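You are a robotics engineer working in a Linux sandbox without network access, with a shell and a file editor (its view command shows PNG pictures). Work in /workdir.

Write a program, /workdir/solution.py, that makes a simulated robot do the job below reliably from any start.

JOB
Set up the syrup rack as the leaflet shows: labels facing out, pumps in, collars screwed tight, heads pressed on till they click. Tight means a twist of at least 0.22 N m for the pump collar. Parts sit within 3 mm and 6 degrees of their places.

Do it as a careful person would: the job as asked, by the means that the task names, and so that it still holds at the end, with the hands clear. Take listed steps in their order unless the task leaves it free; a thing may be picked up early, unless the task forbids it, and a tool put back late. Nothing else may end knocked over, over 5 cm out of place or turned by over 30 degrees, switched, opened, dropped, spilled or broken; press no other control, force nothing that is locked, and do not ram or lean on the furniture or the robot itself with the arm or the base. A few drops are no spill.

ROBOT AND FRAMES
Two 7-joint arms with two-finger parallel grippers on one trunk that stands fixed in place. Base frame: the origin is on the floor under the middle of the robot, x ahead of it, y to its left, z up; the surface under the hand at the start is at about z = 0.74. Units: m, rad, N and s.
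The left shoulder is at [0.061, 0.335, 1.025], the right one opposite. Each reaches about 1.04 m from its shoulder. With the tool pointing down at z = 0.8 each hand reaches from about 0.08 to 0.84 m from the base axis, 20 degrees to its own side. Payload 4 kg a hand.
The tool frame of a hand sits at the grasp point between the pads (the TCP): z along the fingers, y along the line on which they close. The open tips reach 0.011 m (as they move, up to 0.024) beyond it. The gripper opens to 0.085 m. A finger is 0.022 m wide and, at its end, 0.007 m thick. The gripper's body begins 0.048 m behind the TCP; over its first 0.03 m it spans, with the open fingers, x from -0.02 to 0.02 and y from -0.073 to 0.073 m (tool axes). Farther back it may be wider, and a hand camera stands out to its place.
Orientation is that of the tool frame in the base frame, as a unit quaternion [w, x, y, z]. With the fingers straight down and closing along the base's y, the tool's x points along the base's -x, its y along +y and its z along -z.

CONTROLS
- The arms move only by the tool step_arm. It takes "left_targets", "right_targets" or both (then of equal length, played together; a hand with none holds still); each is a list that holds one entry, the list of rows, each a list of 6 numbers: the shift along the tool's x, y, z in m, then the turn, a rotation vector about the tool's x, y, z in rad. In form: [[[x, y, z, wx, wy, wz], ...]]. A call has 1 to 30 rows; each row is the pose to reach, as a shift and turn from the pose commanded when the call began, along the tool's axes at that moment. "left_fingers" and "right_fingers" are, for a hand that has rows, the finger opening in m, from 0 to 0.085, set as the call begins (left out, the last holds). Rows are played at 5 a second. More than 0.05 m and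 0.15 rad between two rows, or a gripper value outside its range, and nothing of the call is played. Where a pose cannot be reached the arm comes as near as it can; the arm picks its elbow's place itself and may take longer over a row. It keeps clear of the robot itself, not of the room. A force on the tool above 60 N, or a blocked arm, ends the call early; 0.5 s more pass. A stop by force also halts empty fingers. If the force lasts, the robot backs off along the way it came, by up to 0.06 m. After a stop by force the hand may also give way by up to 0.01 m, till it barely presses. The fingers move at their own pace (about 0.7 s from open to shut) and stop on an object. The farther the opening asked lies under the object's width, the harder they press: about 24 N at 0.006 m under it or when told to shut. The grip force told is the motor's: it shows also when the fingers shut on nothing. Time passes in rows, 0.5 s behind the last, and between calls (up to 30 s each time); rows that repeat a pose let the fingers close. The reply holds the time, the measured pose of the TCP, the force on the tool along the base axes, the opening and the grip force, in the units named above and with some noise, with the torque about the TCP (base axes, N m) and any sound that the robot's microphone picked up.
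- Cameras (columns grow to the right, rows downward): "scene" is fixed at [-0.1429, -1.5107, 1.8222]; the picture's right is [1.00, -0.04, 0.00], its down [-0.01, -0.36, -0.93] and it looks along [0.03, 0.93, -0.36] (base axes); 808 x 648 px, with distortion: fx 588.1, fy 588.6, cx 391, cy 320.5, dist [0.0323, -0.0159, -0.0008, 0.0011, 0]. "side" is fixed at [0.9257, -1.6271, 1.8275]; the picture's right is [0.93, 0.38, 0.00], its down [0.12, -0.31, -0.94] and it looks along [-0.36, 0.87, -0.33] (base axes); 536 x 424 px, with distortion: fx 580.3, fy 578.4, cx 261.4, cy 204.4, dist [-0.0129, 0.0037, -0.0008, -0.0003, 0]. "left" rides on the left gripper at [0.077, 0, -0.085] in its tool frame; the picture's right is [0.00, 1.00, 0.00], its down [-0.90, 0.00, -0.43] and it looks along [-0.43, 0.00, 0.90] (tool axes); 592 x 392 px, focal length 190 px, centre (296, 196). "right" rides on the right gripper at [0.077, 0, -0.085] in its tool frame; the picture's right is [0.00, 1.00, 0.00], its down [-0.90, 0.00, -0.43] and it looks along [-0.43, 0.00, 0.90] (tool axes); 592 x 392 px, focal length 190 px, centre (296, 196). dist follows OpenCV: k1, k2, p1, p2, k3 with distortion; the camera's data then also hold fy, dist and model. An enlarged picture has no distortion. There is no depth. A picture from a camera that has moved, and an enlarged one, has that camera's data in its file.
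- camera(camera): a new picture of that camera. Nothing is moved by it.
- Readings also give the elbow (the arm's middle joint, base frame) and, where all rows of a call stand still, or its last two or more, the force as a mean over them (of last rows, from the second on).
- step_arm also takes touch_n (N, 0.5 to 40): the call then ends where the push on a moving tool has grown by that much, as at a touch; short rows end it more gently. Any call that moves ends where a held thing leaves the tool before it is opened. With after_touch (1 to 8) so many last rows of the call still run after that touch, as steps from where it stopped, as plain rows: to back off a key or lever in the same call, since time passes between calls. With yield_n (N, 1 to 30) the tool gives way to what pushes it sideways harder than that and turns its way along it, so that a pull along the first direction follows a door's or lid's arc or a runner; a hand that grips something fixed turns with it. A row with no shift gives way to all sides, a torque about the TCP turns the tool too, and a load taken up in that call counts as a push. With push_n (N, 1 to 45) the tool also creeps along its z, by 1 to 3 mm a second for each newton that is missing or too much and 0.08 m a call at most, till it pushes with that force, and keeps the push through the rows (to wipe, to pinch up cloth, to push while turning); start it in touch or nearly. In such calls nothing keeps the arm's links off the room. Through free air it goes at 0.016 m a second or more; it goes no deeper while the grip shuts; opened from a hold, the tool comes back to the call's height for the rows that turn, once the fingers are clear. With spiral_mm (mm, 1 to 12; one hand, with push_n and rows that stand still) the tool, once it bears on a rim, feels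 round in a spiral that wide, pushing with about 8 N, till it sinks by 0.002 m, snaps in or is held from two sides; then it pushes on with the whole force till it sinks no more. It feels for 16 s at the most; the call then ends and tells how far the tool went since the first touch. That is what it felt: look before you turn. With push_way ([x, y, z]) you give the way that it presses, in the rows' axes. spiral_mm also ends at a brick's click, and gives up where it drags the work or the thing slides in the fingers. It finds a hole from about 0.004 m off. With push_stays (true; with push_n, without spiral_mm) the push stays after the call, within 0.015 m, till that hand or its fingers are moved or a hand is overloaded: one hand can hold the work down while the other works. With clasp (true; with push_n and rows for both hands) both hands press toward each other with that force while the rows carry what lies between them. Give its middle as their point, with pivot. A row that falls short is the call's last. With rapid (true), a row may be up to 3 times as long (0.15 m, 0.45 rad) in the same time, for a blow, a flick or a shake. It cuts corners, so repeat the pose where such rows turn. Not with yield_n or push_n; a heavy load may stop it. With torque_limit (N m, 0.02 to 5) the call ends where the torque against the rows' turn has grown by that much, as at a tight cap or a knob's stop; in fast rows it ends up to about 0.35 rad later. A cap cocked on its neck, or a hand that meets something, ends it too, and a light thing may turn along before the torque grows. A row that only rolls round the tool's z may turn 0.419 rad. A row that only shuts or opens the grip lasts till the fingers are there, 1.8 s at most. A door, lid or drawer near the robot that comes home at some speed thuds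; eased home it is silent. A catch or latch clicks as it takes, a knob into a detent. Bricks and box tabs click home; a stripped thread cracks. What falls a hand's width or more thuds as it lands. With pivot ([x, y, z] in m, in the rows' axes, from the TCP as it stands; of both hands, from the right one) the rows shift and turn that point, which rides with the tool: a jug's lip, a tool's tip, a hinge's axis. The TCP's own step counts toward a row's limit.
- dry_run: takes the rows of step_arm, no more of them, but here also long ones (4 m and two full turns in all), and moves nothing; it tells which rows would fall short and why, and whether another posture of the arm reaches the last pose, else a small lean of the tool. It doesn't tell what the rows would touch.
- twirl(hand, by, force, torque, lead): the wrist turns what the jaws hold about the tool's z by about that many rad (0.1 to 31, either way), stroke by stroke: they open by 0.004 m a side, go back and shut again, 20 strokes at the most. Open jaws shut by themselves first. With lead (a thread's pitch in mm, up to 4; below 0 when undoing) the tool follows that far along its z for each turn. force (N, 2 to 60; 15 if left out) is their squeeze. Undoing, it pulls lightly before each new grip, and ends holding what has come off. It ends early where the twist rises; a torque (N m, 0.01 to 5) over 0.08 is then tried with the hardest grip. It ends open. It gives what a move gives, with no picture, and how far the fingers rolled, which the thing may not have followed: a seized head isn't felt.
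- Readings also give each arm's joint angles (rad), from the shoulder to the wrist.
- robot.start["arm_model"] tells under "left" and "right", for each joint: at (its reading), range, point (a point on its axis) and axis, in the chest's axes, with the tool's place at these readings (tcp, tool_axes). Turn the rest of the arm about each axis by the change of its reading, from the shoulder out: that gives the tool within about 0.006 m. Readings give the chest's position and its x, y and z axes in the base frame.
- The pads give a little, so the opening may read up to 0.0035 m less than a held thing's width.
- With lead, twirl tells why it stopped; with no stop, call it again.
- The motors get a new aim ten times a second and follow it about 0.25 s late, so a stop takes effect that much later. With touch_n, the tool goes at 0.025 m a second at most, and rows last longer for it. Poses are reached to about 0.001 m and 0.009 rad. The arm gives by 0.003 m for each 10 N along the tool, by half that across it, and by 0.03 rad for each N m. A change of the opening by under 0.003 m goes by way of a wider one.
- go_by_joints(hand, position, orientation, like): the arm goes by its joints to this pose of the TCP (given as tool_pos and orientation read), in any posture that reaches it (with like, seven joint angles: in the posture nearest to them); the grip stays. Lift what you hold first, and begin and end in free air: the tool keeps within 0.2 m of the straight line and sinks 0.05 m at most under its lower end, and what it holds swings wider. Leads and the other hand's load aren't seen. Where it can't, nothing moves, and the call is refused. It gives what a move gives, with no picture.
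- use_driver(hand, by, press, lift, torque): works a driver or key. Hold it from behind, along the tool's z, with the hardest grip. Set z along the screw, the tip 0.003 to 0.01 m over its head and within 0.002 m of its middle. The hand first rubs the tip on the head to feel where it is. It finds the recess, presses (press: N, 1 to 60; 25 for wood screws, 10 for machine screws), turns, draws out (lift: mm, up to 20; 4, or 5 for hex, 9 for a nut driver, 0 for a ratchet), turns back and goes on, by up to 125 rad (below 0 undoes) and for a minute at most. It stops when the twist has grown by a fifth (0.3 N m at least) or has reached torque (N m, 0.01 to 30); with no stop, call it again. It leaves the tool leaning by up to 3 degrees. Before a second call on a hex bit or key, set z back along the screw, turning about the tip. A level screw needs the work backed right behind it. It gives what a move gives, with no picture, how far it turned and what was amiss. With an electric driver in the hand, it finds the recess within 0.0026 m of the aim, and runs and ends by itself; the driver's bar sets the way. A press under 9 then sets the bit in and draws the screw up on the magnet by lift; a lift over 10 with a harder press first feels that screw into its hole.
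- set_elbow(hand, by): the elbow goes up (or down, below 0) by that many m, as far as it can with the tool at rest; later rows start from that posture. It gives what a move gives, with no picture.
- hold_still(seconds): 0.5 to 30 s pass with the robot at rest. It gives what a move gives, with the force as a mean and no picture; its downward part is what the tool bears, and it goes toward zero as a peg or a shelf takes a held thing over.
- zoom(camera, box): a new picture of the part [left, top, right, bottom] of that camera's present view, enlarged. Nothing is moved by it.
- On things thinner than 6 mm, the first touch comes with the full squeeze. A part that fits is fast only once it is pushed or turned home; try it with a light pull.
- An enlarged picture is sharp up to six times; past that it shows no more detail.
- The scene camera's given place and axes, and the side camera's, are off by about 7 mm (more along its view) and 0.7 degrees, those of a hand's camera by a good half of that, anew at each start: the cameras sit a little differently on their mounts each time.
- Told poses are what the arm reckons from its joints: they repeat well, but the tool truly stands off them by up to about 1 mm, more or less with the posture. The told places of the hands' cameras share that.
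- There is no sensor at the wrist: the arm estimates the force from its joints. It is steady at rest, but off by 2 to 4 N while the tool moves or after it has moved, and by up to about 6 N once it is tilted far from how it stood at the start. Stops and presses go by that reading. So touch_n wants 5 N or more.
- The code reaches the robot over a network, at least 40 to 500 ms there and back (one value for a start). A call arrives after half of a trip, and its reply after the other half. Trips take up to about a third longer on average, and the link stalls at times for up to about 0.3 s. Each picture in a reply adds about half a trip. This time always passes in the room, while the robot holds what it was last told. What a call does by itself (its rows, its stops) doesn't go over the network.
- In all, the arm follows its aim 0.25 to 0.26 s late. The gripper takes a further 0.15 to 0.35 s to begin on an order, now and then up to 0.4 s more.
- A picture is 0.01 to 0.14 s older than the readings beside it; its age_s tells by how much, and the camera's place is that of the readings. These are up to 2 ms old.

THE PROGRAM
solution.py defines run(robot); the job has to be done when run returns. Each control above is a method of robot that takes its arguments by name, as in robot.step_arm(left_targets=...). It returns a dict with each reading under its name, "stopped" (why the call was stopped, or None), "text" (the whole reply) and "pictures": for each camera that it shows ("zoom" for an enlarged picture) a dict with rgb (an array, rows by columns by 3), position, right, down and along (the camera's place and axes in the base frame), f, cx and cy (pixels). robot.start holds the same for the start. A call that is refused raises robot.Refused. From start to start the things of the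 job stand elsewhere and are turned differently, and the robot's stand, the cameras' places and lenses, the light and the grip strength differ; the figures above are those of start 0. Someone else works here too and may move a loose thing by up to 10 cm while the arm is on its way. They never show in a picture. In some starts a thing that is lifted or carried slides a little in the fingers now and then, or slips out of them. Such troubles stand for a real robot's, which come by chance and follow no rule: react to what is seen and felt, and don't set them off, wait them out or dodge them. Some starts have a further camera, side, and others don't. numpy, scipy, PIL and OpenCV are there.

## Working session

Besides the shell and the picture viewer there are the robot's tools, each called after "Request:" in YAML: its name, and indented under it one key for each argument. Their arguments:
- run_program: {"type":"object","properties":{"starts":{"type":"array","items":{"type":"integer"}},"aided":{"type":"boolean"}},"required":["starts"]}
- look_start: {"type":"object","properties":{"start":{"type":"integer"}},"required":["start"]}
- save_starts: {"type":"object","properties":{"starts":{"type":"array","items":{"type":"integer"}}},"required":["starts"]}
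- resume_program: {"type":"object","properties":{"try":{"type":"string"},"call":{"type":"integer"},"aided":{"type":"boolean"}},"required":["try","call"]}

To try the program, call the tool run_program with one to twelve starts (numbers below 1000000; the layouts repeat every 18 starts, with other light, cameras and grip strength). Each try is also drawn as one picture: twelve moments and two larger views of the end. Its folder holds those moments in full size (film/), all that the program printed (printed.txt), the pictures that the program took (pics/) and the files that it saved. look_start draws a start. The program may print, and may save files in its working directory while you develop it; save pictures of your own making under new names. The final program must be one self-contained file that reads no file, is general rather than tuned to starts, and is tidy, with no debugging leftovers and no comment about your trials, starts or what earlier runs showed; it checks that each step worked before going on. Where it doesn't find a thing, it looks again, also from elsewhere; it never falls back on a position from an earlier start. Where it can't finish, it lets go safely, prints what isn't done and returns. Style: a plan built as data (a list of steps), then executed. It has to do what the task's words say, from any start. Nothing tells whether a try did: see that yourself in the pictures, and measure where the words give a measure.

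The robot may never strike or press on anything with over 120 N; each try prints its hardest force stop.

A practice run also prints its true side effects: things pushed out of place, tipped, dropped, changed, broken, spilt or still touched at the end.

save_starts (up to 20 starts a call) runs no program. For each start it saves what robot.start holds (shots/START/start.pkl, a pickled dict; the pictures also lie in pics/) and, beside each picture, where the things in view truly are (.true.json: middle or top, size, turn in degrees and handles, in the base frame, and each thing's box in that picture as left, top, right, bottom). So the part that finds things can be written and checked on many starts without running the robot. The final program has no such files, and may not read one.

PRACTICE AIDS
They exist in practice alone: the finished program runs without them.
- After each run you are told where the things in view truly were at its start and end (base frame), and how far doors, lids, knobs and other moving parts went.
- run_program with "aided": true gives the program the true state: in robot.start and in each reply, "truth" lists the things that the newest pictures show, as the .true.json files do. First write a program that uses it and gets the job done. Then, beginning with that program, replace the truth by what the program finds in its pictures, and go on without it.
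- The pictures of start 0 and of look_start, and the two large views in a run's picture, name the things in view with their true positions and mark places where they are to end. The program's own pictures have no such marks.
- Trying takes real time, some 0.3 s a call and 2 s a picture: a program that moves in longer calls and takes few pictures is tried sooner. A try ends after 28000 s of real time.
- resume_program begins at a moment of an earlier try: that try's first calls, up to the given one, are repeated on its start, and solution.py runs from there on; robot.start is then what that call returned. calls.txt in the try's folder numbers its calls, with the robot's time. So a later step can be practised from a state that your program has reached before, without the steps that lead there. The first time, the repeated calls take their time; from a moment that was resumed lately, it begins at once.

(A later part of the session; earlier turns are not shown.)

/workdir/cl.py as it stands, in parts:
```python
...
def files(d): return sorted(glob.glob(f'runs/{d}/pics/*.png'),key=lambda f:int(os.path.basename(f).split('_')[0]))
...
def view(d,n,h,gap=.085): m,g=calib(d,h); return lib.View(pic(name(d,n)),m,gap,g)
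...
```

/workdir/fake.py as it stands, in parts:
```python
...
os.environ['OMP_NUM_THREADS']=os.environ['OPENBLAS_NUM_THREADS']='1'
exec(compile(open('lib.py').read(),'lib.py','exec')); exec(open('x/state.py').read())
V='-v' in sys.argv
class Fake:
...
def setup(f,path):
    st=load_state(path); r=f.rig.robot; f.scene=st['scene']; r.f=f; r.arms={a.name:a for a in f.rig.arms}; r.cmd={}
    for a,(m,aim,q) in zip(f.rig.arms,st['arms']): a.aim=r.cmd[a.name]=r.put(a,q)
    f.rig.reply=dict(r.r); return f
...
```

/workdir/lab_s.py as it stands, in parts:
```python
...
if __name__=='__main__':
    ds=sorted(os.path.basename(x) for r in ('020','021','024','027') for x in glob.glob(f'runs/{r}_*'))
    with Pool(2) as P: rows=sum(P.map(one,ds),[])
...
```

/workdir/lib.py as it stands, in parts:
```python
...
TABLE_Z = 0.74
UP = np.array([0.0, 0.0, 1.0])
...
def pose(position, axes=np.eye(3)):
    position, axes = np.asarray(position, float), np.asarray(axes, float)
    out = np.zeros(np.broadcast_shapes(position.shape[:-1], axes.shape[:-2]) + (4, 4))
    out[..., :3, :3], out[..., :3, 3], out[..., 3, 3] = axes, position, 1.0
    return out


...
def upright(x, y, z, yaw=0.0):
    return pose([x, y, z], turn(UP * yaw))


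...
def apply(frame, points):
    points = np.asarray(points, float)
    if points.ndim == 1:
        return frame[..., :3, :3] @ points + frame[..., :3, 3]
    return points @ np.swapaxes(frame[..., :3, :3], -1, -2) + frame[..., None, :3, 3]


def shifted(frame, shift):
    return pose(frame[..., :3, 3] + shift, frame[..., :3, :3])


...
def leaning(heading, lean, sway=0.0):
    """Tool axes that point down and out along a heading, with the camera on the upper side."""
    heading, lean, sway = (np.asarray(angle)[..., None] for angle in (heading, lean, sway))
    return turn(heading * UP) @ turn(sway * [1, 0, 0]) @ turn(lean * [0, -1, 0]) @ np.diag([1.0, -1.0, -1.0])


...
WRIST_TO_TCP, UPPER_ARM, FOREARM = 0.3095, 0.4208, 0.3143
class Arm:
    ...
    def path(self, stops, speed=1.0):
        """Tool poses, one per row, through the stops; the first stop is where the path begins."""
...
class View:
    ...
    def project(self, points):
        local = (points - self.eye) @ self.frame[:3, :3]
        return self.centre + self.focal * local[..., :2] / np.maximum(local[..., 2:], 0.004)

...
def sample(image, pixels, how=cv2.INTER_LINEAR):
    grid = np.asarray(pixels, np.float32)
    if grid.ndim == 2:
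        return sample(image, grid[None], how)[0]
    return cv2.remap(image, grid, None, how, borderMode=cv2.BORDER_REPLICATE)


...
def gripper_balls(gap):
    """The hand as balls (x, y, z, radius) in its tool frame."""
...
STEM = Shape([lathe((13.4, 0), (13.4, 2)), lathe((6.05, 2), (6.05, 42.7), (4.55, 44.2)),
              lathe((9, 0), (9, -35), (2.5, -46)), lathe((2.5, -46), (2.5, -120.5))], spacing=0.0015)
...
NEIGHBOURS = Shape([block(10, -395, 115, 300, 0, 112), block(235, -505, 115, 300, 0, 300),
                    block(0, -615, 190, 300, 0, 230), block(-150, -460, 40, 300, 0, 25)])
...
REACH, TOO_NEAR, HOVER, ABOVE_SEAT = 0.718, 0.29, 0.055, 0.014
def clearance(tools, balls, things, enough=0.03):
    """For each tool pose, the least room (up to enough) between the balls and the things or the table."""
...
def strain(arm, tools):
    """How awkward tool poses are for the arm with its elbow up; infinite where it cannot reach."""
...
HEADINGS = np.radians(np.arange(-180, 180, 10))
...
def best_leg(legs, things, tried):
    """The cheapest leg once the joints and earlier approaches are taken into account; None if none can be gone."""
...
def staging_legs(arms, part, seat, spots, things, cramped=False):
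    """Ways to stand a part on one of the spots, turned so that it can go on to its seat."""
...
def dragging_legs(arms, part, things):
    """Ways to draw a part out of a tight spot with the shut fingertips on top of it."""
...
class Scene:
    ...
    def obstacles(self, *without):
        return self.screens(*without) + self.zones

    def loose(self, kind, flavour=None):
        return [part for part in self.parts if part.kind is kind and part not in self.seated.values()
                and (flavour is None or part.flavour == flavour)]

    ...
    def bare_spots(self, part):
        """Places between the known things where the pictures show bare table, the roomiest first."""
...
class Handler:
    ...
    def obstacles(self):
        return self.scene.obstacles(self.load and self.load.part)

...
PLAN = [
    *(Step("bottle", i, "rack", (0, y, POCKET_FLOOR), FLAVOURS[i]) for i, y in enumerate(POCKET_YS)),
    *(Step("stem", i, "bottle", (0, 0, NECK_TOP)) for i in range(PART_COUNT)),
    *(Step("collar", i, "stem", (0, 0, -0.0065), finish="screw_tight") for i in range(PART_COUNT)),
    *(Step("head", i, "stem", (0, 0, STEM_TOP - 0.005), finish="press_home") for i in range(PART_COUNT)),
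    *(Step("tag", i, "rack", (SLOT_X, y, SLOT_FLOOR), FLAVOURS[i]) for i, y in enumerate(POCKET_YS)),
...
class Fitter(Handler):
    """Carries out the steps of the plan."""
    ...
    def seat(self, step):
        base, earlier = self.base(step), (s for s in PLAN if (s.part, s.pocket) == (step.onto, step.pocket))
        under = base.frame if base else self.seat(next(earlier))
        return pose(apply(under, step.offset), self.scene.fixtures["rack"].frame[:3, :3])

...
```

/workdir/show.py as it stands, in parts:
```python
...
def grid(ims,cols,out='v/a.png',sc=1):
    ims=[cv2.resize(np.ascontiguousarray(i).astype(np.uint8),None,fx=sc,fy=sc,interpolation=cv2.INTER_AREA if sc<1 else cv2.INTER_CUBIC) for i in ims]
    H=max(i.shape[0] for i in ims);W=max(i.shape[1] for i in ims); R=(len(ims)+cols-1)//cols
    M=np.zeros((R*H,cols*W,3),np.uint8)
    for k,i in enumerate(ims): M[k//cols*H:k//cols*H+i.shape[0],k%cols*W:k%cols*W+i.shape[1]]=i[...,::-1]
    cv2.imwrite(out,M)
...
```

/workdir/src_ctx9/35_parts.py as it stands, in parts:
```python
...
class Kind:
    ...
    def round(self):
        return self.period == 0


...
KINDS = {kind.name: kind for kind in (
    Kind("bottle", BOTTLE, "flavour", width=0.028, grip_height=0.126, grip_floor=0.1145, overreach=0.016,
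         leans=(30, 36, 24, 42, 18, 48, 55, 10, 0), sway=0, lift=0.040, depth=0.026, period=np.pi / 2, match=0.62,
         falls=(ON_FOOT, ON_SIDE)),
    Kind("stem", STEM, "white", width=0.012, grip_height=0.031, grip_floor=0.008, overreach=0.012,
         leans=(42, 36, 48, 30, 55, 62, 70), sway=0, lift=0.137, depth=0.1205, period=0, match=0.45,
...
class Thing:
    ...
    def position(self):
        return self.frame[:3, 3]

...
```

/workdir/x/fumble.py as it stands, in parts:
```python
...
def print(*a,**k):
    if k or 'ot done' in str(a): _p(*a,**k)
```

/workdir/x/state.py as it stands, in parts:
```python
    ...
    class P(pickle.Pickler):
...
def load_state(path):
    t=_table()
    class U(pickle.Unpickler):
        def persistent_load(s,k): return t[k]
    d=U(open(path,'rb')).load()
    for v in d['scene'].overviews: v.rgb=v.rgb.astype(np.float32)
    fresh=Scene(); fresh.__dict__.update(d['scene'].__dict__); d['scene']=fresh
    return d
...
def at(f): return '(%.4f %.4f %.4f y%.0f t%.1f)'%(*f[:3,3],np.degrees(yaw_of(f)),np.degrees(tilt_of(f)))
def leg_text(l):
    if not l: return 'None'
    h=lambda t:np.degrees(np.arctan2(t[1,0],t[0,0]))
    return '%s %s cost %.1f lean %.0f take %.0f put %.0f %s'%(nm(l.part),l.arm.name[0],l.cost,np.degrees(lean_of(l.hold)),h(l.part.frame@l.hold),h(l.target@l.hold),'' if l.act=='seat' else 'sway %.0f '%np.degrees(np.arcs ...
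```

View /workdir/v/a.png

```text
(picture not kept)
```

```bash
cd /workdir; cat src/55_legs.py; cat src/50_plan.py
```

```text
# ---------------------------------------------------------------------------- choosing grasps

HEADINGS = np.radians(np.arange(-180, 180, 10))
FALLEN_LEANS = {LYING: (50, 42, 58, 66, 34, 78, 90, 110), UPSIDE_DOWN: (135, 125, 145)}


def opening(kind):
    return kind.width + 0.011


def grasp(kind, heading, lean, sway=0.0, overreach=np.inf):
    """Tool poses in a part's frame that hold it between the ends of the pads, clear of what it rests on."""
    corner = PAD * (abs(np.sin(lean)) + abs(np.cos(lean)))
    lowest = kind.grip_floor + corner * np.cos(sway) + (opening(kind) / 2 + 0.007) * abs(np.sin(sway))
    highest = kind.shape.corners[:, 2].max() - 0.002 - corner
    height = np.where(np.cos(lean) < -0.5, highest, np.maximum(kind.grip_height, lowest))
    back, aside = np.clip(corner - overreach, 0, None) * np.sign(lean), (height - kind.grip_height) * np.tan(sway)
    pads = pose(np.stack(np.broadcast_arrays(-back, -aside, height), -1), leaning(0.0, lean, sway))
    return rotation(np.multiply.outer(heading, UP)) @ pads @ pose(UP * (PAD - finger_tip(kind.width)))


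@cache
def grasps(kind, posture=STANDING, cramped=False):
    """The ways to hold a kind of part, a row of headings for each style, and what each costs."""
    if posture != STANDING:
        styles = [(sign * lean, 0, reach) for reach in sorted({kind.overreach, min(kind.overreach, 0.0055)})[::-1]
                  for sign in (1, -1) for lean in FALLEN_LEANS[posture]]
    elif cramped:
        styles = [(lean, sway, kind.overreach + PAD) for lean in (30, *range(-24, 62, 4))
                  for sway in np.unique(kind.sway * np.array([-1, -0.8, -0.5, 0, 0.5, 0.8, 1]))]
    else:
        styles = [(lean, 0, kind.overreach + PAD) for lean in kind.leans]
    lean, sway, reach = np.array(styles).T[..., None]
    holds = grasp(kind, HEADINGS, np.radians(lean), np.radians(sway), reach)
    cost = ((abs(lean) - lean[0]) / 14) ** 2 + (sway / 14) ** 2 + 3.0 * (reach < kind.overreach) + 0 * HEADINGS
    if kind.shape is TAG or kind is BOTTLE_BY_BODY:
        cost[:, abs(np.sin(HEADINGS)) > 0.01] = np.inf
    if kind.shape is HEAD:
        spout = Thing(Shape(HEAD.solids[2:]), upright(0, 0, 2 * TABLE_Z))
        room = clearance(spout.frame @ holds, gripper_balls(kind.width), [spout], 0.008)
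        cost += np.where(room > np.where(sway == 0, 0.0015, 0.006), 1.5 * (1 - room / 0.008) ** 2, np.inf)
    return holds, cost * (0.3 if cramped else 1)


def access(arm, tools, gap, things, rise):
    """Cost of the hand standing at the tool poses and rising from there; infinite where it cannot."""
    cost = np.maximum(strain(arm, tools), strain(arm, shifted(tools, UP * max(rise, HOVER))))
    usable = np.isfinite(cost)
    if usable.any():
        balls = gripper_balls(gap)
        room = np.min([clearance(shifted(tools[usable], UP * up), balls, things, 0.014) for up in (0, HOVER)], 0)
        cost[usable] += np.where(room > 0.001, 6 * (1 - room / 0.014) ** 2, np.inf)
    return cost


def holding_costs(arm, kind, frames, holds, cost, things):
    """Adds to the holds' cost that of getting at a part at the frames."""
    tools = frames @ holds
    cost = np.broadcast_to(cost, tools.shape[:-2]).copy()
    usable = np.isfinite(cost)
    cost[usable] += access(arm, tools[usable], opening(kind), things, kind.lift)
    return cost


def sweep(costs):
    """First and last index of the widest easy run of headings, for the strokes that turn a collar."""
    easy = costs < costs.min() + 1.8
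    runs = [(first, last) for first in np.flatnonzero(easy) for last in range(first, min(first + 14, len(costs)))
            if easy[first:last + 1].all()]
    return max(runs, key=lambda run: run[1] - run[0] - 0.3 * costs[run[0]:run[1] + 1].max(), default=(0, 0))


def seating_costs(arm, kind, seat, holds, things):
    """Cost of putting a part on its seat with each hold; the camera has to look down on the seat."""
    cost = access(arm, seat @ holds, opening(kind), things, kind.depth + ABOVE_SEAT)
    cost[lean_of(holds) < -0.01] = np.inf
    if kind.shape is COLLAR:
        for row in cost:
            first, last = sweep(row)
            row[:first] = row[last + 1:] = np.inf
            row += 40 / (last - first) if last > first + 2 else np.inf
    return cost


@dataclass
class Leg:
    """One move of a part by one hand: to its seat, or to where it can be taken anew."""
    cost: float
    arm: Arm
    part: Thing
    hold: np.ndarray
    target: np.ndarray
    act: str
    last_hold: np.ndarray = None


def best_leg(legs, things, tried):
    """The cheapest leg once the joints and earlier approaches are taken into account; None if none can be gone."""
    for arm in {leg.arm for leg in legs}:
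        own, ways = [leg for leg in legs if leg.arm is arm], []
        for leg in own:
            take, put = leg.part.frame @ leg.hold, leg.target @ (leg.hold if leg.last_hold is None else leg.last_hold)
            height = max(take[2, 3], put[2, 3]) + max(leg.part.kind.lift, 0.06)
            over_take, over_put = (within_reach(arm, shifted(end, UP * (height - end[2, 3]))) for end in (take, put))
            ways.append([arm.aim, over_take, take, over_take, over_put, put])
            repeats = sum(length((take - tool)[:3, 3]) < 0.015 and abs(take - tool).max() < 0.3 for tool in tried)
            leg.cost += (1 + 0.2 * leg.cost) * repeats ** 2
        for leg, cost in zip(own, rehearse(arm, ways, things)):
            leg.cost += cost
    return min((leg for leg in legs if np.isfinite(leg.cost)), key=lambda leg: leg.cost, default=None)


def cheapest(costs, count=16):
    """Indices of a spread of the lowest finite costs."""
    order = np.argsort(costs, axis=None)[:np.isfinite(costs).sum()]
    ranks = np.unique(np.geomspace(1, np.clip(len(order), 1, 150), count).round().astype(int)) - 1
    return list(zip(*np.unravel_index(order[ranks[:len(order)]], costs.shape)))


def direct_legs(arms, part, seat, things):
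    """Ways to bring a part to its seat in one carry."""
    kind, turns = part.kind, HEADINGS[None] - HEADINGS[:, None]
    holds, base = grasps(kind, part.posture)
    alike = kind.round | (turns == 0) | (kind.shape is TAG) & (abs(np.sin(turns)) < 0.01)
    turning = np.where(alike, (0.3 if kind.round else 1.5) * abs(turns), np.inf)
    for arm in arms:
        costs = (holding_costs(arm, kind, part.way_out[:, None, None], holds, base, things).max(0)[:, :, None]
                 + seating_costs(arm, kind, seat, holds, things)[:, None] + turning)
        for style, take, put in cheapest(costs):
            target = seat @ rotation(UP * turns[take, put])
            yield Leg(costs[style, take, put], arm, part, holds[style, take], target, "seat")


def staging_legs(arms, part, seat, spots, things, cramped=False):
    """Ways to stand a part on one of the spots, turned so that it can go on to its seat."""
    kind, frames = part.kind, pose(spots)[:, None, None]

    def at_every_turn(arm, holds):
        costs = holding_costs(arm, kind, frames, holds, 0.0, things)
        return np.stack([np.roll(costs, -k, -1) for k in range(len(HEADINGS))], 1)

    holds, base = grasps(kind)
    onward = np.min([(at_every_turn(arm, holds) + base + seating_costs(arm, kind, seat, holds, things)).min((2, 3))
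                     for arm in arms], 0).clip(0, np.inf if part.posture == STANDING else 40)
    holds, base = grasps(kind, part.posture, cramped)
    for arm in arms:
        taking = holding_costs(arm, kind, part.frame, holds, np.where(holds[..., 2, 2] < -0.3, base, np.inf), things)
        styles = np.argsort(taking.min(1))[:9]
        costs = at_every_turn(arm, holds[styles]) + taking[styles] + onward[:, :, None, None]
        for style, take in cheapest(costs.min((0, 1), initial=np.inf)):
            spot, k = cheapest(costs[:, :, style, take])[0]
            hold, target = holds[styles[style], take], upright(*spots[spot], k * 2 * np.pi / len(HEADINGS))
            yield Leg(5 + 4 * cramped + costs[spot, k, style, take], arm, part, hold, target, "stage")


def turning_legs(arms, part, seat, spots, things):
    """Ways to lay a fallen part on one of the spots, turned so that it can be righted from there."""
    kind, shape = part.kind, part.shape
    righting, ease = grasps(kind, LYING)
    ease = np.where(righting[..., 2, 2] < -0.3, ease, np.inf)
    if shape is STEM:
        ease = ease + np.min([seating_costs(arm, kind, seat, righting, things) for arm in arms], (0, 2))[:, None]
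    places = pose(spots[:6, None], turn(HEADINGS[::3, None] * UP)).reshape(-1, 4, 4)
    carried, act = (replace(part, kind=BOTTLE_BY_BODY), "haul") if shape is BOTTLE else (part, "stage")
    holds, base = grasps(carried.kind, part.posture)
    for arm in arms:
        taking = holding_costs(arm, carried.kind, part.frame, holds, 0.2 * base, things)
        for index in cheapest(taking, 5):
            hold = holds[index]
            down = -part.frame[2, :3] if part.posture == LYING else unit(hold[:3, 2] * [1, 1, 0])
            targets = places @ resting(shape, [np.sign(down[0]), 0, 0] if shape is BOTTLE else down)
            targets = targets[clearance(shifted(targets, UP * 0.012), part_balls(shape), things) > 0.002]
            level = np.isfinite(ease) & (abs(righting[..., :3, 1] @ down) < 0.4) & (righting[..., :3, 2] @ down > 0)
            onward = np.min([holding_costs(other, kind, targets[:, None], righting[level], ease[level], things)
                             for other in arms], (0, 2), initial=30)
            costs = holding_costs(arm, carried.kind, targets, hold, taking[index] + onward, things)
            for place in cheapest(costs, 4):
                yield Leg(10 + costs[place], arm, carried, hold, targets[place], act)


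def raising_legs(arms, bottle, things):
    """Ways to raise a lying bottle by its neck, about the edge of its foot; the neck may swivel in the fingers."""
    kind, along = bottle.kind, unit(bottle.frame[:3, 2] * [1, 1, 0])
    foot = bottle.position - (along + UP * np.sin(tilt_of(bottle.frame))) * BOTTLE_HALF
    targets = pose(foot + along * np.arange(0, 0.13, 0.03)[:, None], turn(UP * np.arctan2(along[1], along[0])))
    targets = targets[clearance(shifted(targets, UP * 0.02), part_balls(BOTTLE), things) > 0.002][:1]
    holds, base = grasps(kind, LYING)
    base = np.where(abs(holds[..., :3, 1] @ bottle.frame[2, :3]) < 0.09, 0.2 * base, np.inf)
    leans = np.radians(np.arange(-50, 61, 10))
    for arm, target in product(arms, targets):
        taking = holding_costs(arm, kind, bottle.frame, holds, base, things)
        for index in cheapest(taking, 8):
            lean = lean_of(holds[index])
            lasts = grasp(kind, 0.0 if lean > 0 else np.pi, leans)
            costs = holding_costs(arm, kind, target, lasts, taking[index] + 2 * (leans - lean) ** 2, things)
            for last in cheapest(costs, 3):
                yield Leg(costs[last], arm, bottle, holds[index], target, "raise_up", lasts[last])


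def dragging_legs(arms, part, things):
    """Ways to draw a part out of a tight spot with the shut fingertips on top of it."""
    kind, balls = part.kind, gripper_balls(0.0)
    shifts = np.concatenate([ring(distance, 0, 16) for distance in (0.025, 0.045, 0.07)])
    ways = shifts[:, None] * np.linspace(0, 1, 5)[:, None]
    room = clearance(shifted(part.frame, ways), np.c_[part.shape.filling[:80], np.full(80, 0.001)], things, 0.003)
    ways = ways[(room >= room[:, :1] - 1e-4).all(1)]
    ends = shifted(part.frame, ways[:, -1])
    onward = np.min([holding_costs(arm, kind, ends[:, None, None], *grasps(kind, part.posture), things)
                     for arm in arms], (0, 2, 3), initial=20)
    onward += 8 - 100 * clearance(pose(part.grip + ways[:, -1]), np.array([[0, 0, 0.08, 0.001]]), things, 0.08)
    angles = np.meshgrid(HEADINGS, np.arange(0.1, 1.1, 0.12), [-0.6, -0.35, -0.18, 0.18, 0.35, 0.6])
    tools = pose(np.zeros(3), leaning(*(grid.ravel() for grid in angles)))
    tips = apply(tools, balls[:, :3]) - UP * balls[:, 3:]
    tools = shifted(tools, part.crest - tips[np.arange(len(tips)), tips[..., 2].argmin(1)])
    if part.shape is HEAD and part.posture == STANDING:
        ways = ways - 0.009 * unit(ways[:, -1:])        # drawn by its middle, it would tip over
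    for arm in arms:
        near = shifted(tools[np.argsort(access(arm, tools, 0.0, things, 0))[:30], None, None], ways[:, ::2])
        costs = access(arm, near, 0.0, things, 0).max(2) + onward
        for tool, way in cheapest(costs):
            yield Leg(15 + costs[tool, way], arm, part, inverse(part.frame) @ near[tool, way, 0], ends[way], "drag")


def next_leg(arms, part, seat, scene, direct):
    """The best next move of a part, from ever more roundabout ways; None if there is none."""
    things, fallen = scene.obstacles(part), part.posture != STANDING
    spots = cache(lambda: scene.bare_spots(part))
    ways = [(direct and (not fallen or part.shape in (STEM, TAG)), lambda: direct_legs(arms, part, seat, things)),
            (fallen and part.shape is BOTTLE, lambda: raising_legs(arms, part, things)),
            (part.shape not in ((STEM, BOTTLE) if fallen else (STEM,)),
             lambda: staging_legs(arms, part, seat, spots(), things)),
            (not fallen and part.shape is not STEM, lambda: staging_legs(arms, part, seat, spots(), things, True)),
            (fallen, lambda: turning_legs(arms, part, seat, spots(), things)),
            (fallen or part.shape in (COLLAR, HEAD), lambda: dragging_legs(arms, part, things))]
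    best = None
    for legs in (legs for suits, legs in ways if suits):
        found = best_leg(list(legs()), things, scene.tried)
        best = min(filter(None, [best, found]), key=lambda leg: leg.cost, default=None)
        if best and best.cost < (9 if best.act == "seat" else 30):
            break
    return best


# ---------------------------------------------------------------------------- planning

REACH, TOO_NEAR, HOVER, ABOVE_SEAT = 0.718, 0.29, 0.055, 0.014


def clearance(tools, balls, things, enough=0.03):
    """For each tool pose, the least room (up to enough) between the balls and the things or the table."""
    tools = np.asarray(tools)
    centres = apply(tools.reshape(-1, 4, 4), balls[:, :3])
    radii = np.broadcast_to(balls[:, 3], centres.shape[:2])
    room = np.minimum(centres[..., 2] - TABLE_Z - radii, enough)
    room[(room > 0.0008) & (radii < 0.0071)] = enough       # the fingertips may come close to the table
    flat, radii, least = centres.reshape(-1, 3), radii.ravel(), room.reshape(-1)
    low = np.flatnonzero(flat[:, 2] - radii < TABLE_Z + 0.24)
    for thing in things:
        corners = apply(thing.frame, thing.shape.corners)
        near = low if corners[:, 2].max() < TABLE_Z + 0.21 else np.arange(len(flat))
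        for axis in range(3):
            value, swell = flat[near, axis], radii[near] + enough
            near = near[(value > corners[:, axis].min() - swell) & (value < corners[:, axis].max() + swell)]
        if len(near):
            local = apply(inverse(thing.frame), flat[near])
            gaps = np.min([solid.distance(local) for solid in thing.shape.solids], 0) - radii[near]
            least[near] = np.minimum(least[near], gaps)
    return room.min(1).reshape(tools.shape[:-2])


def part_balls(shape, frame=np.eye(4)):
    """A part as balls that fill its solids."""
    balls = []
    for solid in shape.solids:
        radius = max(solid.half.min(), 0.005)
        spans = [np.linspace(-1, 1, int(np.ceil(1.5 * (half - radius) / radius)) + 1) * (half - radius)
                 if half > 1.1 * radius else [0.0] for half in solid.half]
        grid = np.stack(np.meshgrid(*spans), -1).reshape(-1, 3)
        if solid.turned:
            grid[:, :2] *= np.minimum(1, max(solid.half[0] - radius, 0) / (length(grid[:, :2]) + 1e-9))[:, None]
        radii = np.full(len(grid), radius * (1 if solid.turned else 1.3))
        balls.append(np.c_[apply(frame, grid + solid.middle), radii])
    return np.concatenate(balls)


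def strain(arm, tools):
    """How awkward tool poses are for the arm with its elbow up; infinite where it cannot reach."""
    wrist = arm.wrist(tools)
    span = length(wrist)
    bend = np.arccos(np.clip((span ** 2 + FOREARM ** 2 - UPPER_ARM ** 2) / (2 * span * FOREARM), -1, 1))
    slope = (np.arcsin(wrist[..., 2] / span) - bend)[..., None]
    out = unit(wrist * [1, 1, 0])
    forearm, under = out * np.cos(slope) + UP * np.sin(slope), out * np.sin(slope) - UP * np.cos(slope)
    fingers, camera = tools[..., :3, 2], tools[..., :3, 0]
    ahead, down = (fingers * forearm).sum(-1), (fingers * under).sum(-1)
    heading = unit((camera * (1 - fingers[..., 2:]) + fingers * camera[..., 2:]) * [1, 1, 0])
    twist = np.arccos(np.clip((heading * out).sum(-1), -1, 1))
    cost = (np.clip(span - 0.69, 0, None) / 0.03) ** 2 + 3 * np.clip(0.2 - down, 0, None) + 0.3 * twist ** 2
    possible = (span < REACH) & (span > TOO_NEAR) & (ahead > np.cos(1.88)) & (twist < 2.85)
    return np.where(possible & (wrist[..., 0] > 0.15) & (fingers[..., 2] < -0.3), cost, np.inf)


def posture_cost(joints):
    return 0.5 * joints[..., 2] ** 2 + 0.15 * joints[..., 4] ** 2 + np.clip(0.2 - joints[..., 5], 0, 0.5)


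def within_reach(arm, tool):
    """The pose drawn in toward the shoulder as far as it must be."""
    wrist = arm.wrist(tool)
    level = np.sqrt(max(REACH ** 2 - wrist[2] ** 2, 0.01))
    return shifted(tool, -unit(wrist * [1, 1, 0]) * max(length(wrist[:2]) - level, 0))


def route(arm, start, goal, balls_at_start, balls, things):
    """Stops of the lowest way from start to goal that keeps clear of the things; None if there is none."""
    ends = np.array([clearance(start, np.r_[balls_at_start, balls], things), clearance(goal, balls, things)])
    low = min(start[2, 3], goal[2, 3])
    for height in np.r_[low, np.arange(low + 0.03, TABLE_Z + 0.42, 0.03)] if ends[1] > -0.002 else []:
        lifted = [within_reach(arm, shifted(end, UP * (height - end[2, 3]))) for end in (start, goal)
                  if height > end[2, 3] + 0.005]
        way = arm.path([start, *lifted, goal], 0.4)
        away = np.stack([length(way[:, :3, 3] - end[:3, 3]) for end in (start, goal)], 1)
        needed = np.minimum((ends - 0.003 + 0.15 * np.clip(away - 0.06, 0, None)).min(1), 0.018)
        rising = np.any([length(way[:, :2, 3] - end[:2, 3]) < 0.002 for end in (start, goal)], 0)
        needed[rising] = np.minimum(needed[rising], min(0.005, ends.min() - 0.001))
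        if (clearance(way, balls, things) >= needed).all() and (
                clearance(way[:12], balls_at_start, things) >= needed[:12]).all():
            return [*lifted, goal]
    return None


def rehearse(arm, ways, things, joints=None):
    """Cost of each way (a list of stops) as the arm would go it; infinite where it would stick or brush a thing."""
    paths = [arm.path(way) for way in ways]
    count = max(map(len, paths))
    padded = np.stack([np.concatenate([path, np.repeat(path[-1:], count - len(path), 0)]) for path in paths])
    track, kept = arm.follow(arm.joints if joints is None else joints, padded)
    places = arm.chain(track[:, ::2].reshape(-1, 7))[1]
    links = pose(np.stack([places[:, 3], (places[:, 3] + places[:, 4]) / 2, places[:, 4]], 1))
    room = clearance(links, np.array([[0, 0, 0, 0.052]]), things).reshape(len(ways), -1).min(1)
    swing = abs(np.diff(track, axis=1, prepend=track[:, :1])).max(2)
    cost = 0.02 * np.array([len(path) for path in paths]) + np.clip(swing - 0.22, 0, None).sum(1)
    return np.where(kept & (room > 0.01), cost + posture_cost(track[:, -1]), np.inf)


def vantages(arm, point, things):
    """Free tool poses from which the arm's camera sees a point from aside, and what each costs."""
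    bearing = np.arctan2(*(point - arm.shoulder)[1::-1])
    side, away, heading, lean = (grid.ravel() for grid in np.meshgrid(
        np.radians(np.arange(0, 360, 20)), [0.12, 0.17, 0.23], bearing + np.radians([-50, -25, 0, 25, 50]),
        np.radians([5, 25, 45, 60])))
    axes = leaning(heading, lean)
    eyes = np.c_[point[0] + away * np.cos(side), point[1] + away * np.sin(side), np.full(len(side), TABLE_Z + 0.31)]
    tools = pose(eyes - axes @ CAMERA[:3, 3], axes)
    x, y, z = apply(inverse(tools @ CAMERA), point).T
    cost = strain(arm, tools) + 3 * length(tools[:, :3, 3] - arm.aim[:3, 3]) + length(axes[:, :, 0] - arm.aim[:3, 0])
    usable = (abs(x) < 1.1 * z) & (y > -0.7 * z) & (y < 0.05 * z) & np.isfinite(cost)
    usable[usable] = clearance(tools[usable], gripper_balls(OPEN), things) > 0.018
    return tools[usable], cost[usable]
```

```bash
cd /workdir; cat > t181.py <<'E'
import sys; sys.argv=['x']; __name__='m'
exec(open('fake.py').read())
r=Fake(); f=Fitter(r); setup(f,'st/01.pkl'); sc=f.scene
print({k:at(v.frame) for k,v in sc.fixtures.items()}, WRIST_TO_TCP, KINDS['head'])
h=max(sc.loose(KINDS['head']),key=lambda p:p.position[0]); print(at(h.frame))
h.frame=upright(0.853,-0.370,TABLE_Z,np.radians(-132))
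things=sc.obstacles(h); seat=f.seat(PLAN[12]); t=time.time()
for name,legs in (('stage',staging_legs(f.rig.arms,h,seat,sc.bare_spots(h),things)),('cramped',staging_legs(f.rig.arms,h,seat,sc.bare_spots(h),things,True)),('drag',dragging_legs(f.rig.arms,h,things))):
    legs=list(legs); print(name,len(legs),[round(l.cost,1) for l in legs][:8]); print('  ',leg_text(best_leg(legs,things,[])),time.time()-t)
E
python3 t181.py; grep -n "^KINDS" -A12 src/35_parts.py; cat runs/027_start181/calls.txt | tail -60 | tr '\n' ';'
```

```text
{'leaflet': '(0.8110 0.0510 0.7450 y0 t30.0)', 'rack': '(0.7548 0.0518 0.7400 y0 t0.0)', 'stand': '(0.6935 -0.2428 0.7400 y0 t0.0)', 'holder': '(0.5340 0.0806 0.7400 y0 t0.0)'} 0.3095 Kind(name='head', shape=<m.Shape object at 0x7ffaca9d2470>, colour='black', width=0.03, grip_height=0.017, grip_floor=0.003, overreach=0.012, leans=(30, 24, 36, 42, 18, 48, 13, 7, 0), sway=21, lift=0.03, depth=0.005, period=6.283185307179586, match=0.62, falls=((0, 0, -1), (0, 0, 1), (-0.28, -1, 0), (-0.28, -1, -0.3), (-0.28, 1, 0), (-0.28, 1, -0.3)))
(0.8360 -0.3009 0.7400 y-116 t0.0)
stage 0 []
   None 0.20732641220092773
cramped 0 []
   None 0.5015509128570557
drag 0 []
   None 0.6864659786224365
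70:KINDS = {kind.name: kind for kind in (
71-    Kind("bottle", BOTTLE, "flavour", width=0.028, grip_height=0.126, grip_floor=0.1145, overreach=0.016,
72-         leans=(30, 36, 24, 42, 18, 48, 55, 10, 0), sway=0, lift=0.040, depth=0.026, period=np.pi / 2, match=0.62,
73-         falls=(ON_FOOT, ON_SIDE)),
74-    Kind("stem", STEM, "white", width=0.012, grip_height=0.031, grip_floor=0.008, overreach=0.012,
75-         leans=(42, 36, 48, 30, 55, 62, 70), sway=0, lift=0.137, depth=0.1205, period=0, match=0.45,
76-         falls=((1, 0, -0.09),)),
77-    Kind("collar", COLLAR, "brass", width=0.0375, grip_height=0.013, grip_floor=0.0025, overreach=0.012,
78-         leans=(32, 27, 38, 22, 44, 16, 50, 8, 0), sway=9, lift=0.058, depth=0.0507, period=0, match=0.62,
79-         falls=(ON_FOOT, ON_SIDE, ON_TOP)),
80-    Kind("head", HEAD, "black", width=0.030, grip_height=0.017, grip_floor=0.003, overreach=0.012,
81-         leans=(30, 24, 36, 42, 18, 48, 13, 7, 0), sway=21, lift=0.030, depth=0.005, period=2 * np.pi, match=0.62,
82-         falls=(ON_FOOT, ON_TOP, *((-0.28, side, slope) for side in (-1, 1) for slope in (0, -0.3)))),
580 956.3 s step_arm;581 956.4 s zoom;582 958.0 s step_arm;583 958.1 s zoom;584 958.5 s camera;585 959.6 s step_arm;586 961.4 s step_arm;587 963.3 s step_arm;588 963.5 s zoom;589 964.8 s step_arm;590 966.7 s step_arm;591 966.9 s zoom;592 967.1 s zoom;593 968.4 s step_arm;594 969.5 s step_arm;595 970.5 s step_arm;596 972.2 s step_arm;597 973.4 s step_arm;598 975.0 s step_arm;599 976.2 s step_arm;600 977.5 s step_arm;601 977.6 s zoom;602 979.4 s step_arm;603 979.5 s zoom;604 979.9 s camera;605 981.1 s step_arm;606 983.0 s step_arm;607 984.7 s step_arm;608 984.8 s zoom;609 986.1 s step_arm;610 987.8 s step_arm;611 987.9 s zoom;612 988.1 s zoom;613 989.5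 s step_arm;614 990.5 s step_arm;615 992.2 s step_arm;616 993.9 s step_arm;617 995.1 s step_arm;618 996.5 s step_arm;619 996.6 s zoom;620 998.5 s step_arm;621 998.7 s zoom;622 999.0 s camera;623 1000.3 s step_arm;624 1002.0 s step_arm;625 1003.8 s step_arm;626 1003.9 s zoom;627 1005.2 s step_arm;628 1007.4 s step_arm;629 1007.5 s zoom;630 1007.8 s zoom;631 1009.1 s step_arm;632 1010.1 s step_arm;633 1011.1 s step_arm;634 1012.8 s step_arm;635 1014.5 s step_arm;636 1015.8 s step_arm;637 1017.0 s step_arm;638 1017.1 s zoom;639 1021.3 s step_arm;
```

```bash
cd /workdir; cat >> t181.py <<'E'
balls=gripper_balls(0.0)
angles=np.meshgrid(HEADINGS,np.arange(-0.9,1.1,0.06),np.arange(-0.9,0.91,0.06)); A=np.stack([g.ravel() for g in angles],1)
tools=pose(np.zeros(3),leaning(*A.T)); tips=apply(tools,balls[:,:3])-UP*balls[:,3:]
tools=shifted(tools,h.crest-tips[np.arange(len(tips)),tips[...,2].argmin(1)])
for lab,th in (('all',things),('nostems',[t for t in things if t.shape is not STEM])):
  for arm in f.rig.arms:
    c=np.maximum(strain(arm,tools),strain(arm,shifted(tools,UP*HOVER))); u=np.flatnonzero(np.isfinite(c))
    room=np.min([clearance(shifted(tools[u],UP*up),balls,th,0.014) for up in (0,HOVER)],0)
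    o=np.argsort(-room)[:4]; print(lab,arm.name,len(u),(room>0.001).sum())
    for i in o: print('   ',np.degrees(A[u[i]]).round(),'z',tools[u[i],:3,2].round(2),round(room[i]*1e3,1),round(c[u[i]],1),[(nm(t),round(float(r_)*1e3)) for t in th for r_ in [clearance(tools[u[i]],balls,[t],.014)] if r_<.01])
E
python3 t181.py | tail -20
```

```text
{'leaflet': '(0.8110 0.0510 0.7450 y0 t30.0)', 'rack': '(0.7548 0.0518 0.7400 y0 t0.0)', 'stand': '(0.6935 -0.2428 0.7400 y0 t0.0)', 'holder': '(0.5340 0.0806 0.7400 y0 t0.0)'} 0.3095 Kind(name='head', shape=<m.Shape object at 0x7f6c14fde360>, colour='black', width=0.03, grip_height=0.017, grip_floor=0.003, overreach=0.012, leans=(30, 24, 36, 42, 18, 48, 13, 7, 0), sway=21, lift=0.03, depth=0.005, period=6.283185307179586, match=0.62, falls=((0, 0, -1), (0, 0, 1), (-0.28, -1, 0), (-0.28, -1, -0.3), (-0.28, 1, 0), (-0.28, 1, -0.3)))
(0.8360 -0.3009 0.7400 y-116 t0.0)
stage 0 []
   None 0.1869640350341797
cramped 0 []
   None 0.46847081184387207
drag 0 []
   None 0.6514325141906738
all left 0 0
all right 10441 0
    [ 20.   7. -45.] z [ 0.35 -0.62 -0.71] -1.9 0.2 [('stand', 8), ('stem', 3), ('neighbours', -2)]
    [ 10.  14. -45.] z [ 0.35 -0.63 -0.69] -3.3 0.2 [('stand', 7), ('stem', 1), ('neighbours', -3)]
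    [  0.  21. -45.] z [ 0.35 -0.66 -0.67] -3.5 0.3 [('stand', 6), ('stem', -3), ('neighbours', -3)]
    [ 20.   7. -38.] z [ 0.32 -0.53 -0.78] -3.8 0.5 [('neighbours', -4)]
nostems left 0 0
nostems right 10441 0
    [ 20.   7. -48.] z [ 0.37 -0.65 -0.66] 0.2 0.2 [('stand', 4), ('neighbours', 0)]
    [ 10.  14. -48.] z [ 0.36 -0.67 -0.65] -0.3 0.3 [('stand', 3), ('neighbours', 0)]
    [  0.  21. -48.] z [ 0.35 -0.7  -0.62] -0.5 0.5 [('stand', 1), ('neighbours', -1)]
    [ 20.   7. -45.] z [ 0.35 -0.62 -0.71] -1.9 0.2 [('stand', 8), ('neighbours', -2)]
```

```bash
cd /workdir; cat > nb.py <<'E'
import cl,lib,numpy as np,cv2,show,glob,os
from lib import *
exec(open('x/state.py').read())
ims=[]
for lay in range(18):
    ds=[os.path.basename(x) for r in ('027','024','021','020') for x in glob.glob(f'runs/{r}_*') if int(x.split('start')[1])%18==lay]
    d=ds[0]; st=load_state(f'st/{lay:02d}.pkl')['scene'].fixtures['stand'].frame
    n=[int(os.path.basename(f).split('_')[0]) for f in cl.files(d) if f.endswith('right.png')][1]
    v=cl.view(d,n,'right')
    g=np.stack(np.meshgrid(np.arange(0.26,-0.22,-0.0012),np.arange(0.02,-0.3,-0.0012),[0.0],indexing='ij'),-1)[:,:,0]
    im=sample(v.rgb,v.project(apply(st,g.reshape(-1,3)).reshape(g.shape)),cv2.INTER_CUBIC).clip(0,255).astype(np.uint8).copy()
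    for s in NEIGHBOURS.solids:
        lo,hi=s.corners.min(0),s.corners.max(0); P=lambda x,y:(int((0.02-y)/0.0012),int((0.26-x)/0.0012))
        cv2.rectangle(im,P(lo[0],lo[1]),P(hi[0],hi[1]),(255,0,255),1)
    cv2.putText(im,'%d %.3f %.3f'%(lay,*st[:2,3]),(3,18),0,0.6,(255,255,0),2); ims.append(im)
show.grid(ims,6)
E
python3 nb.py
```

```text
(no output)
```

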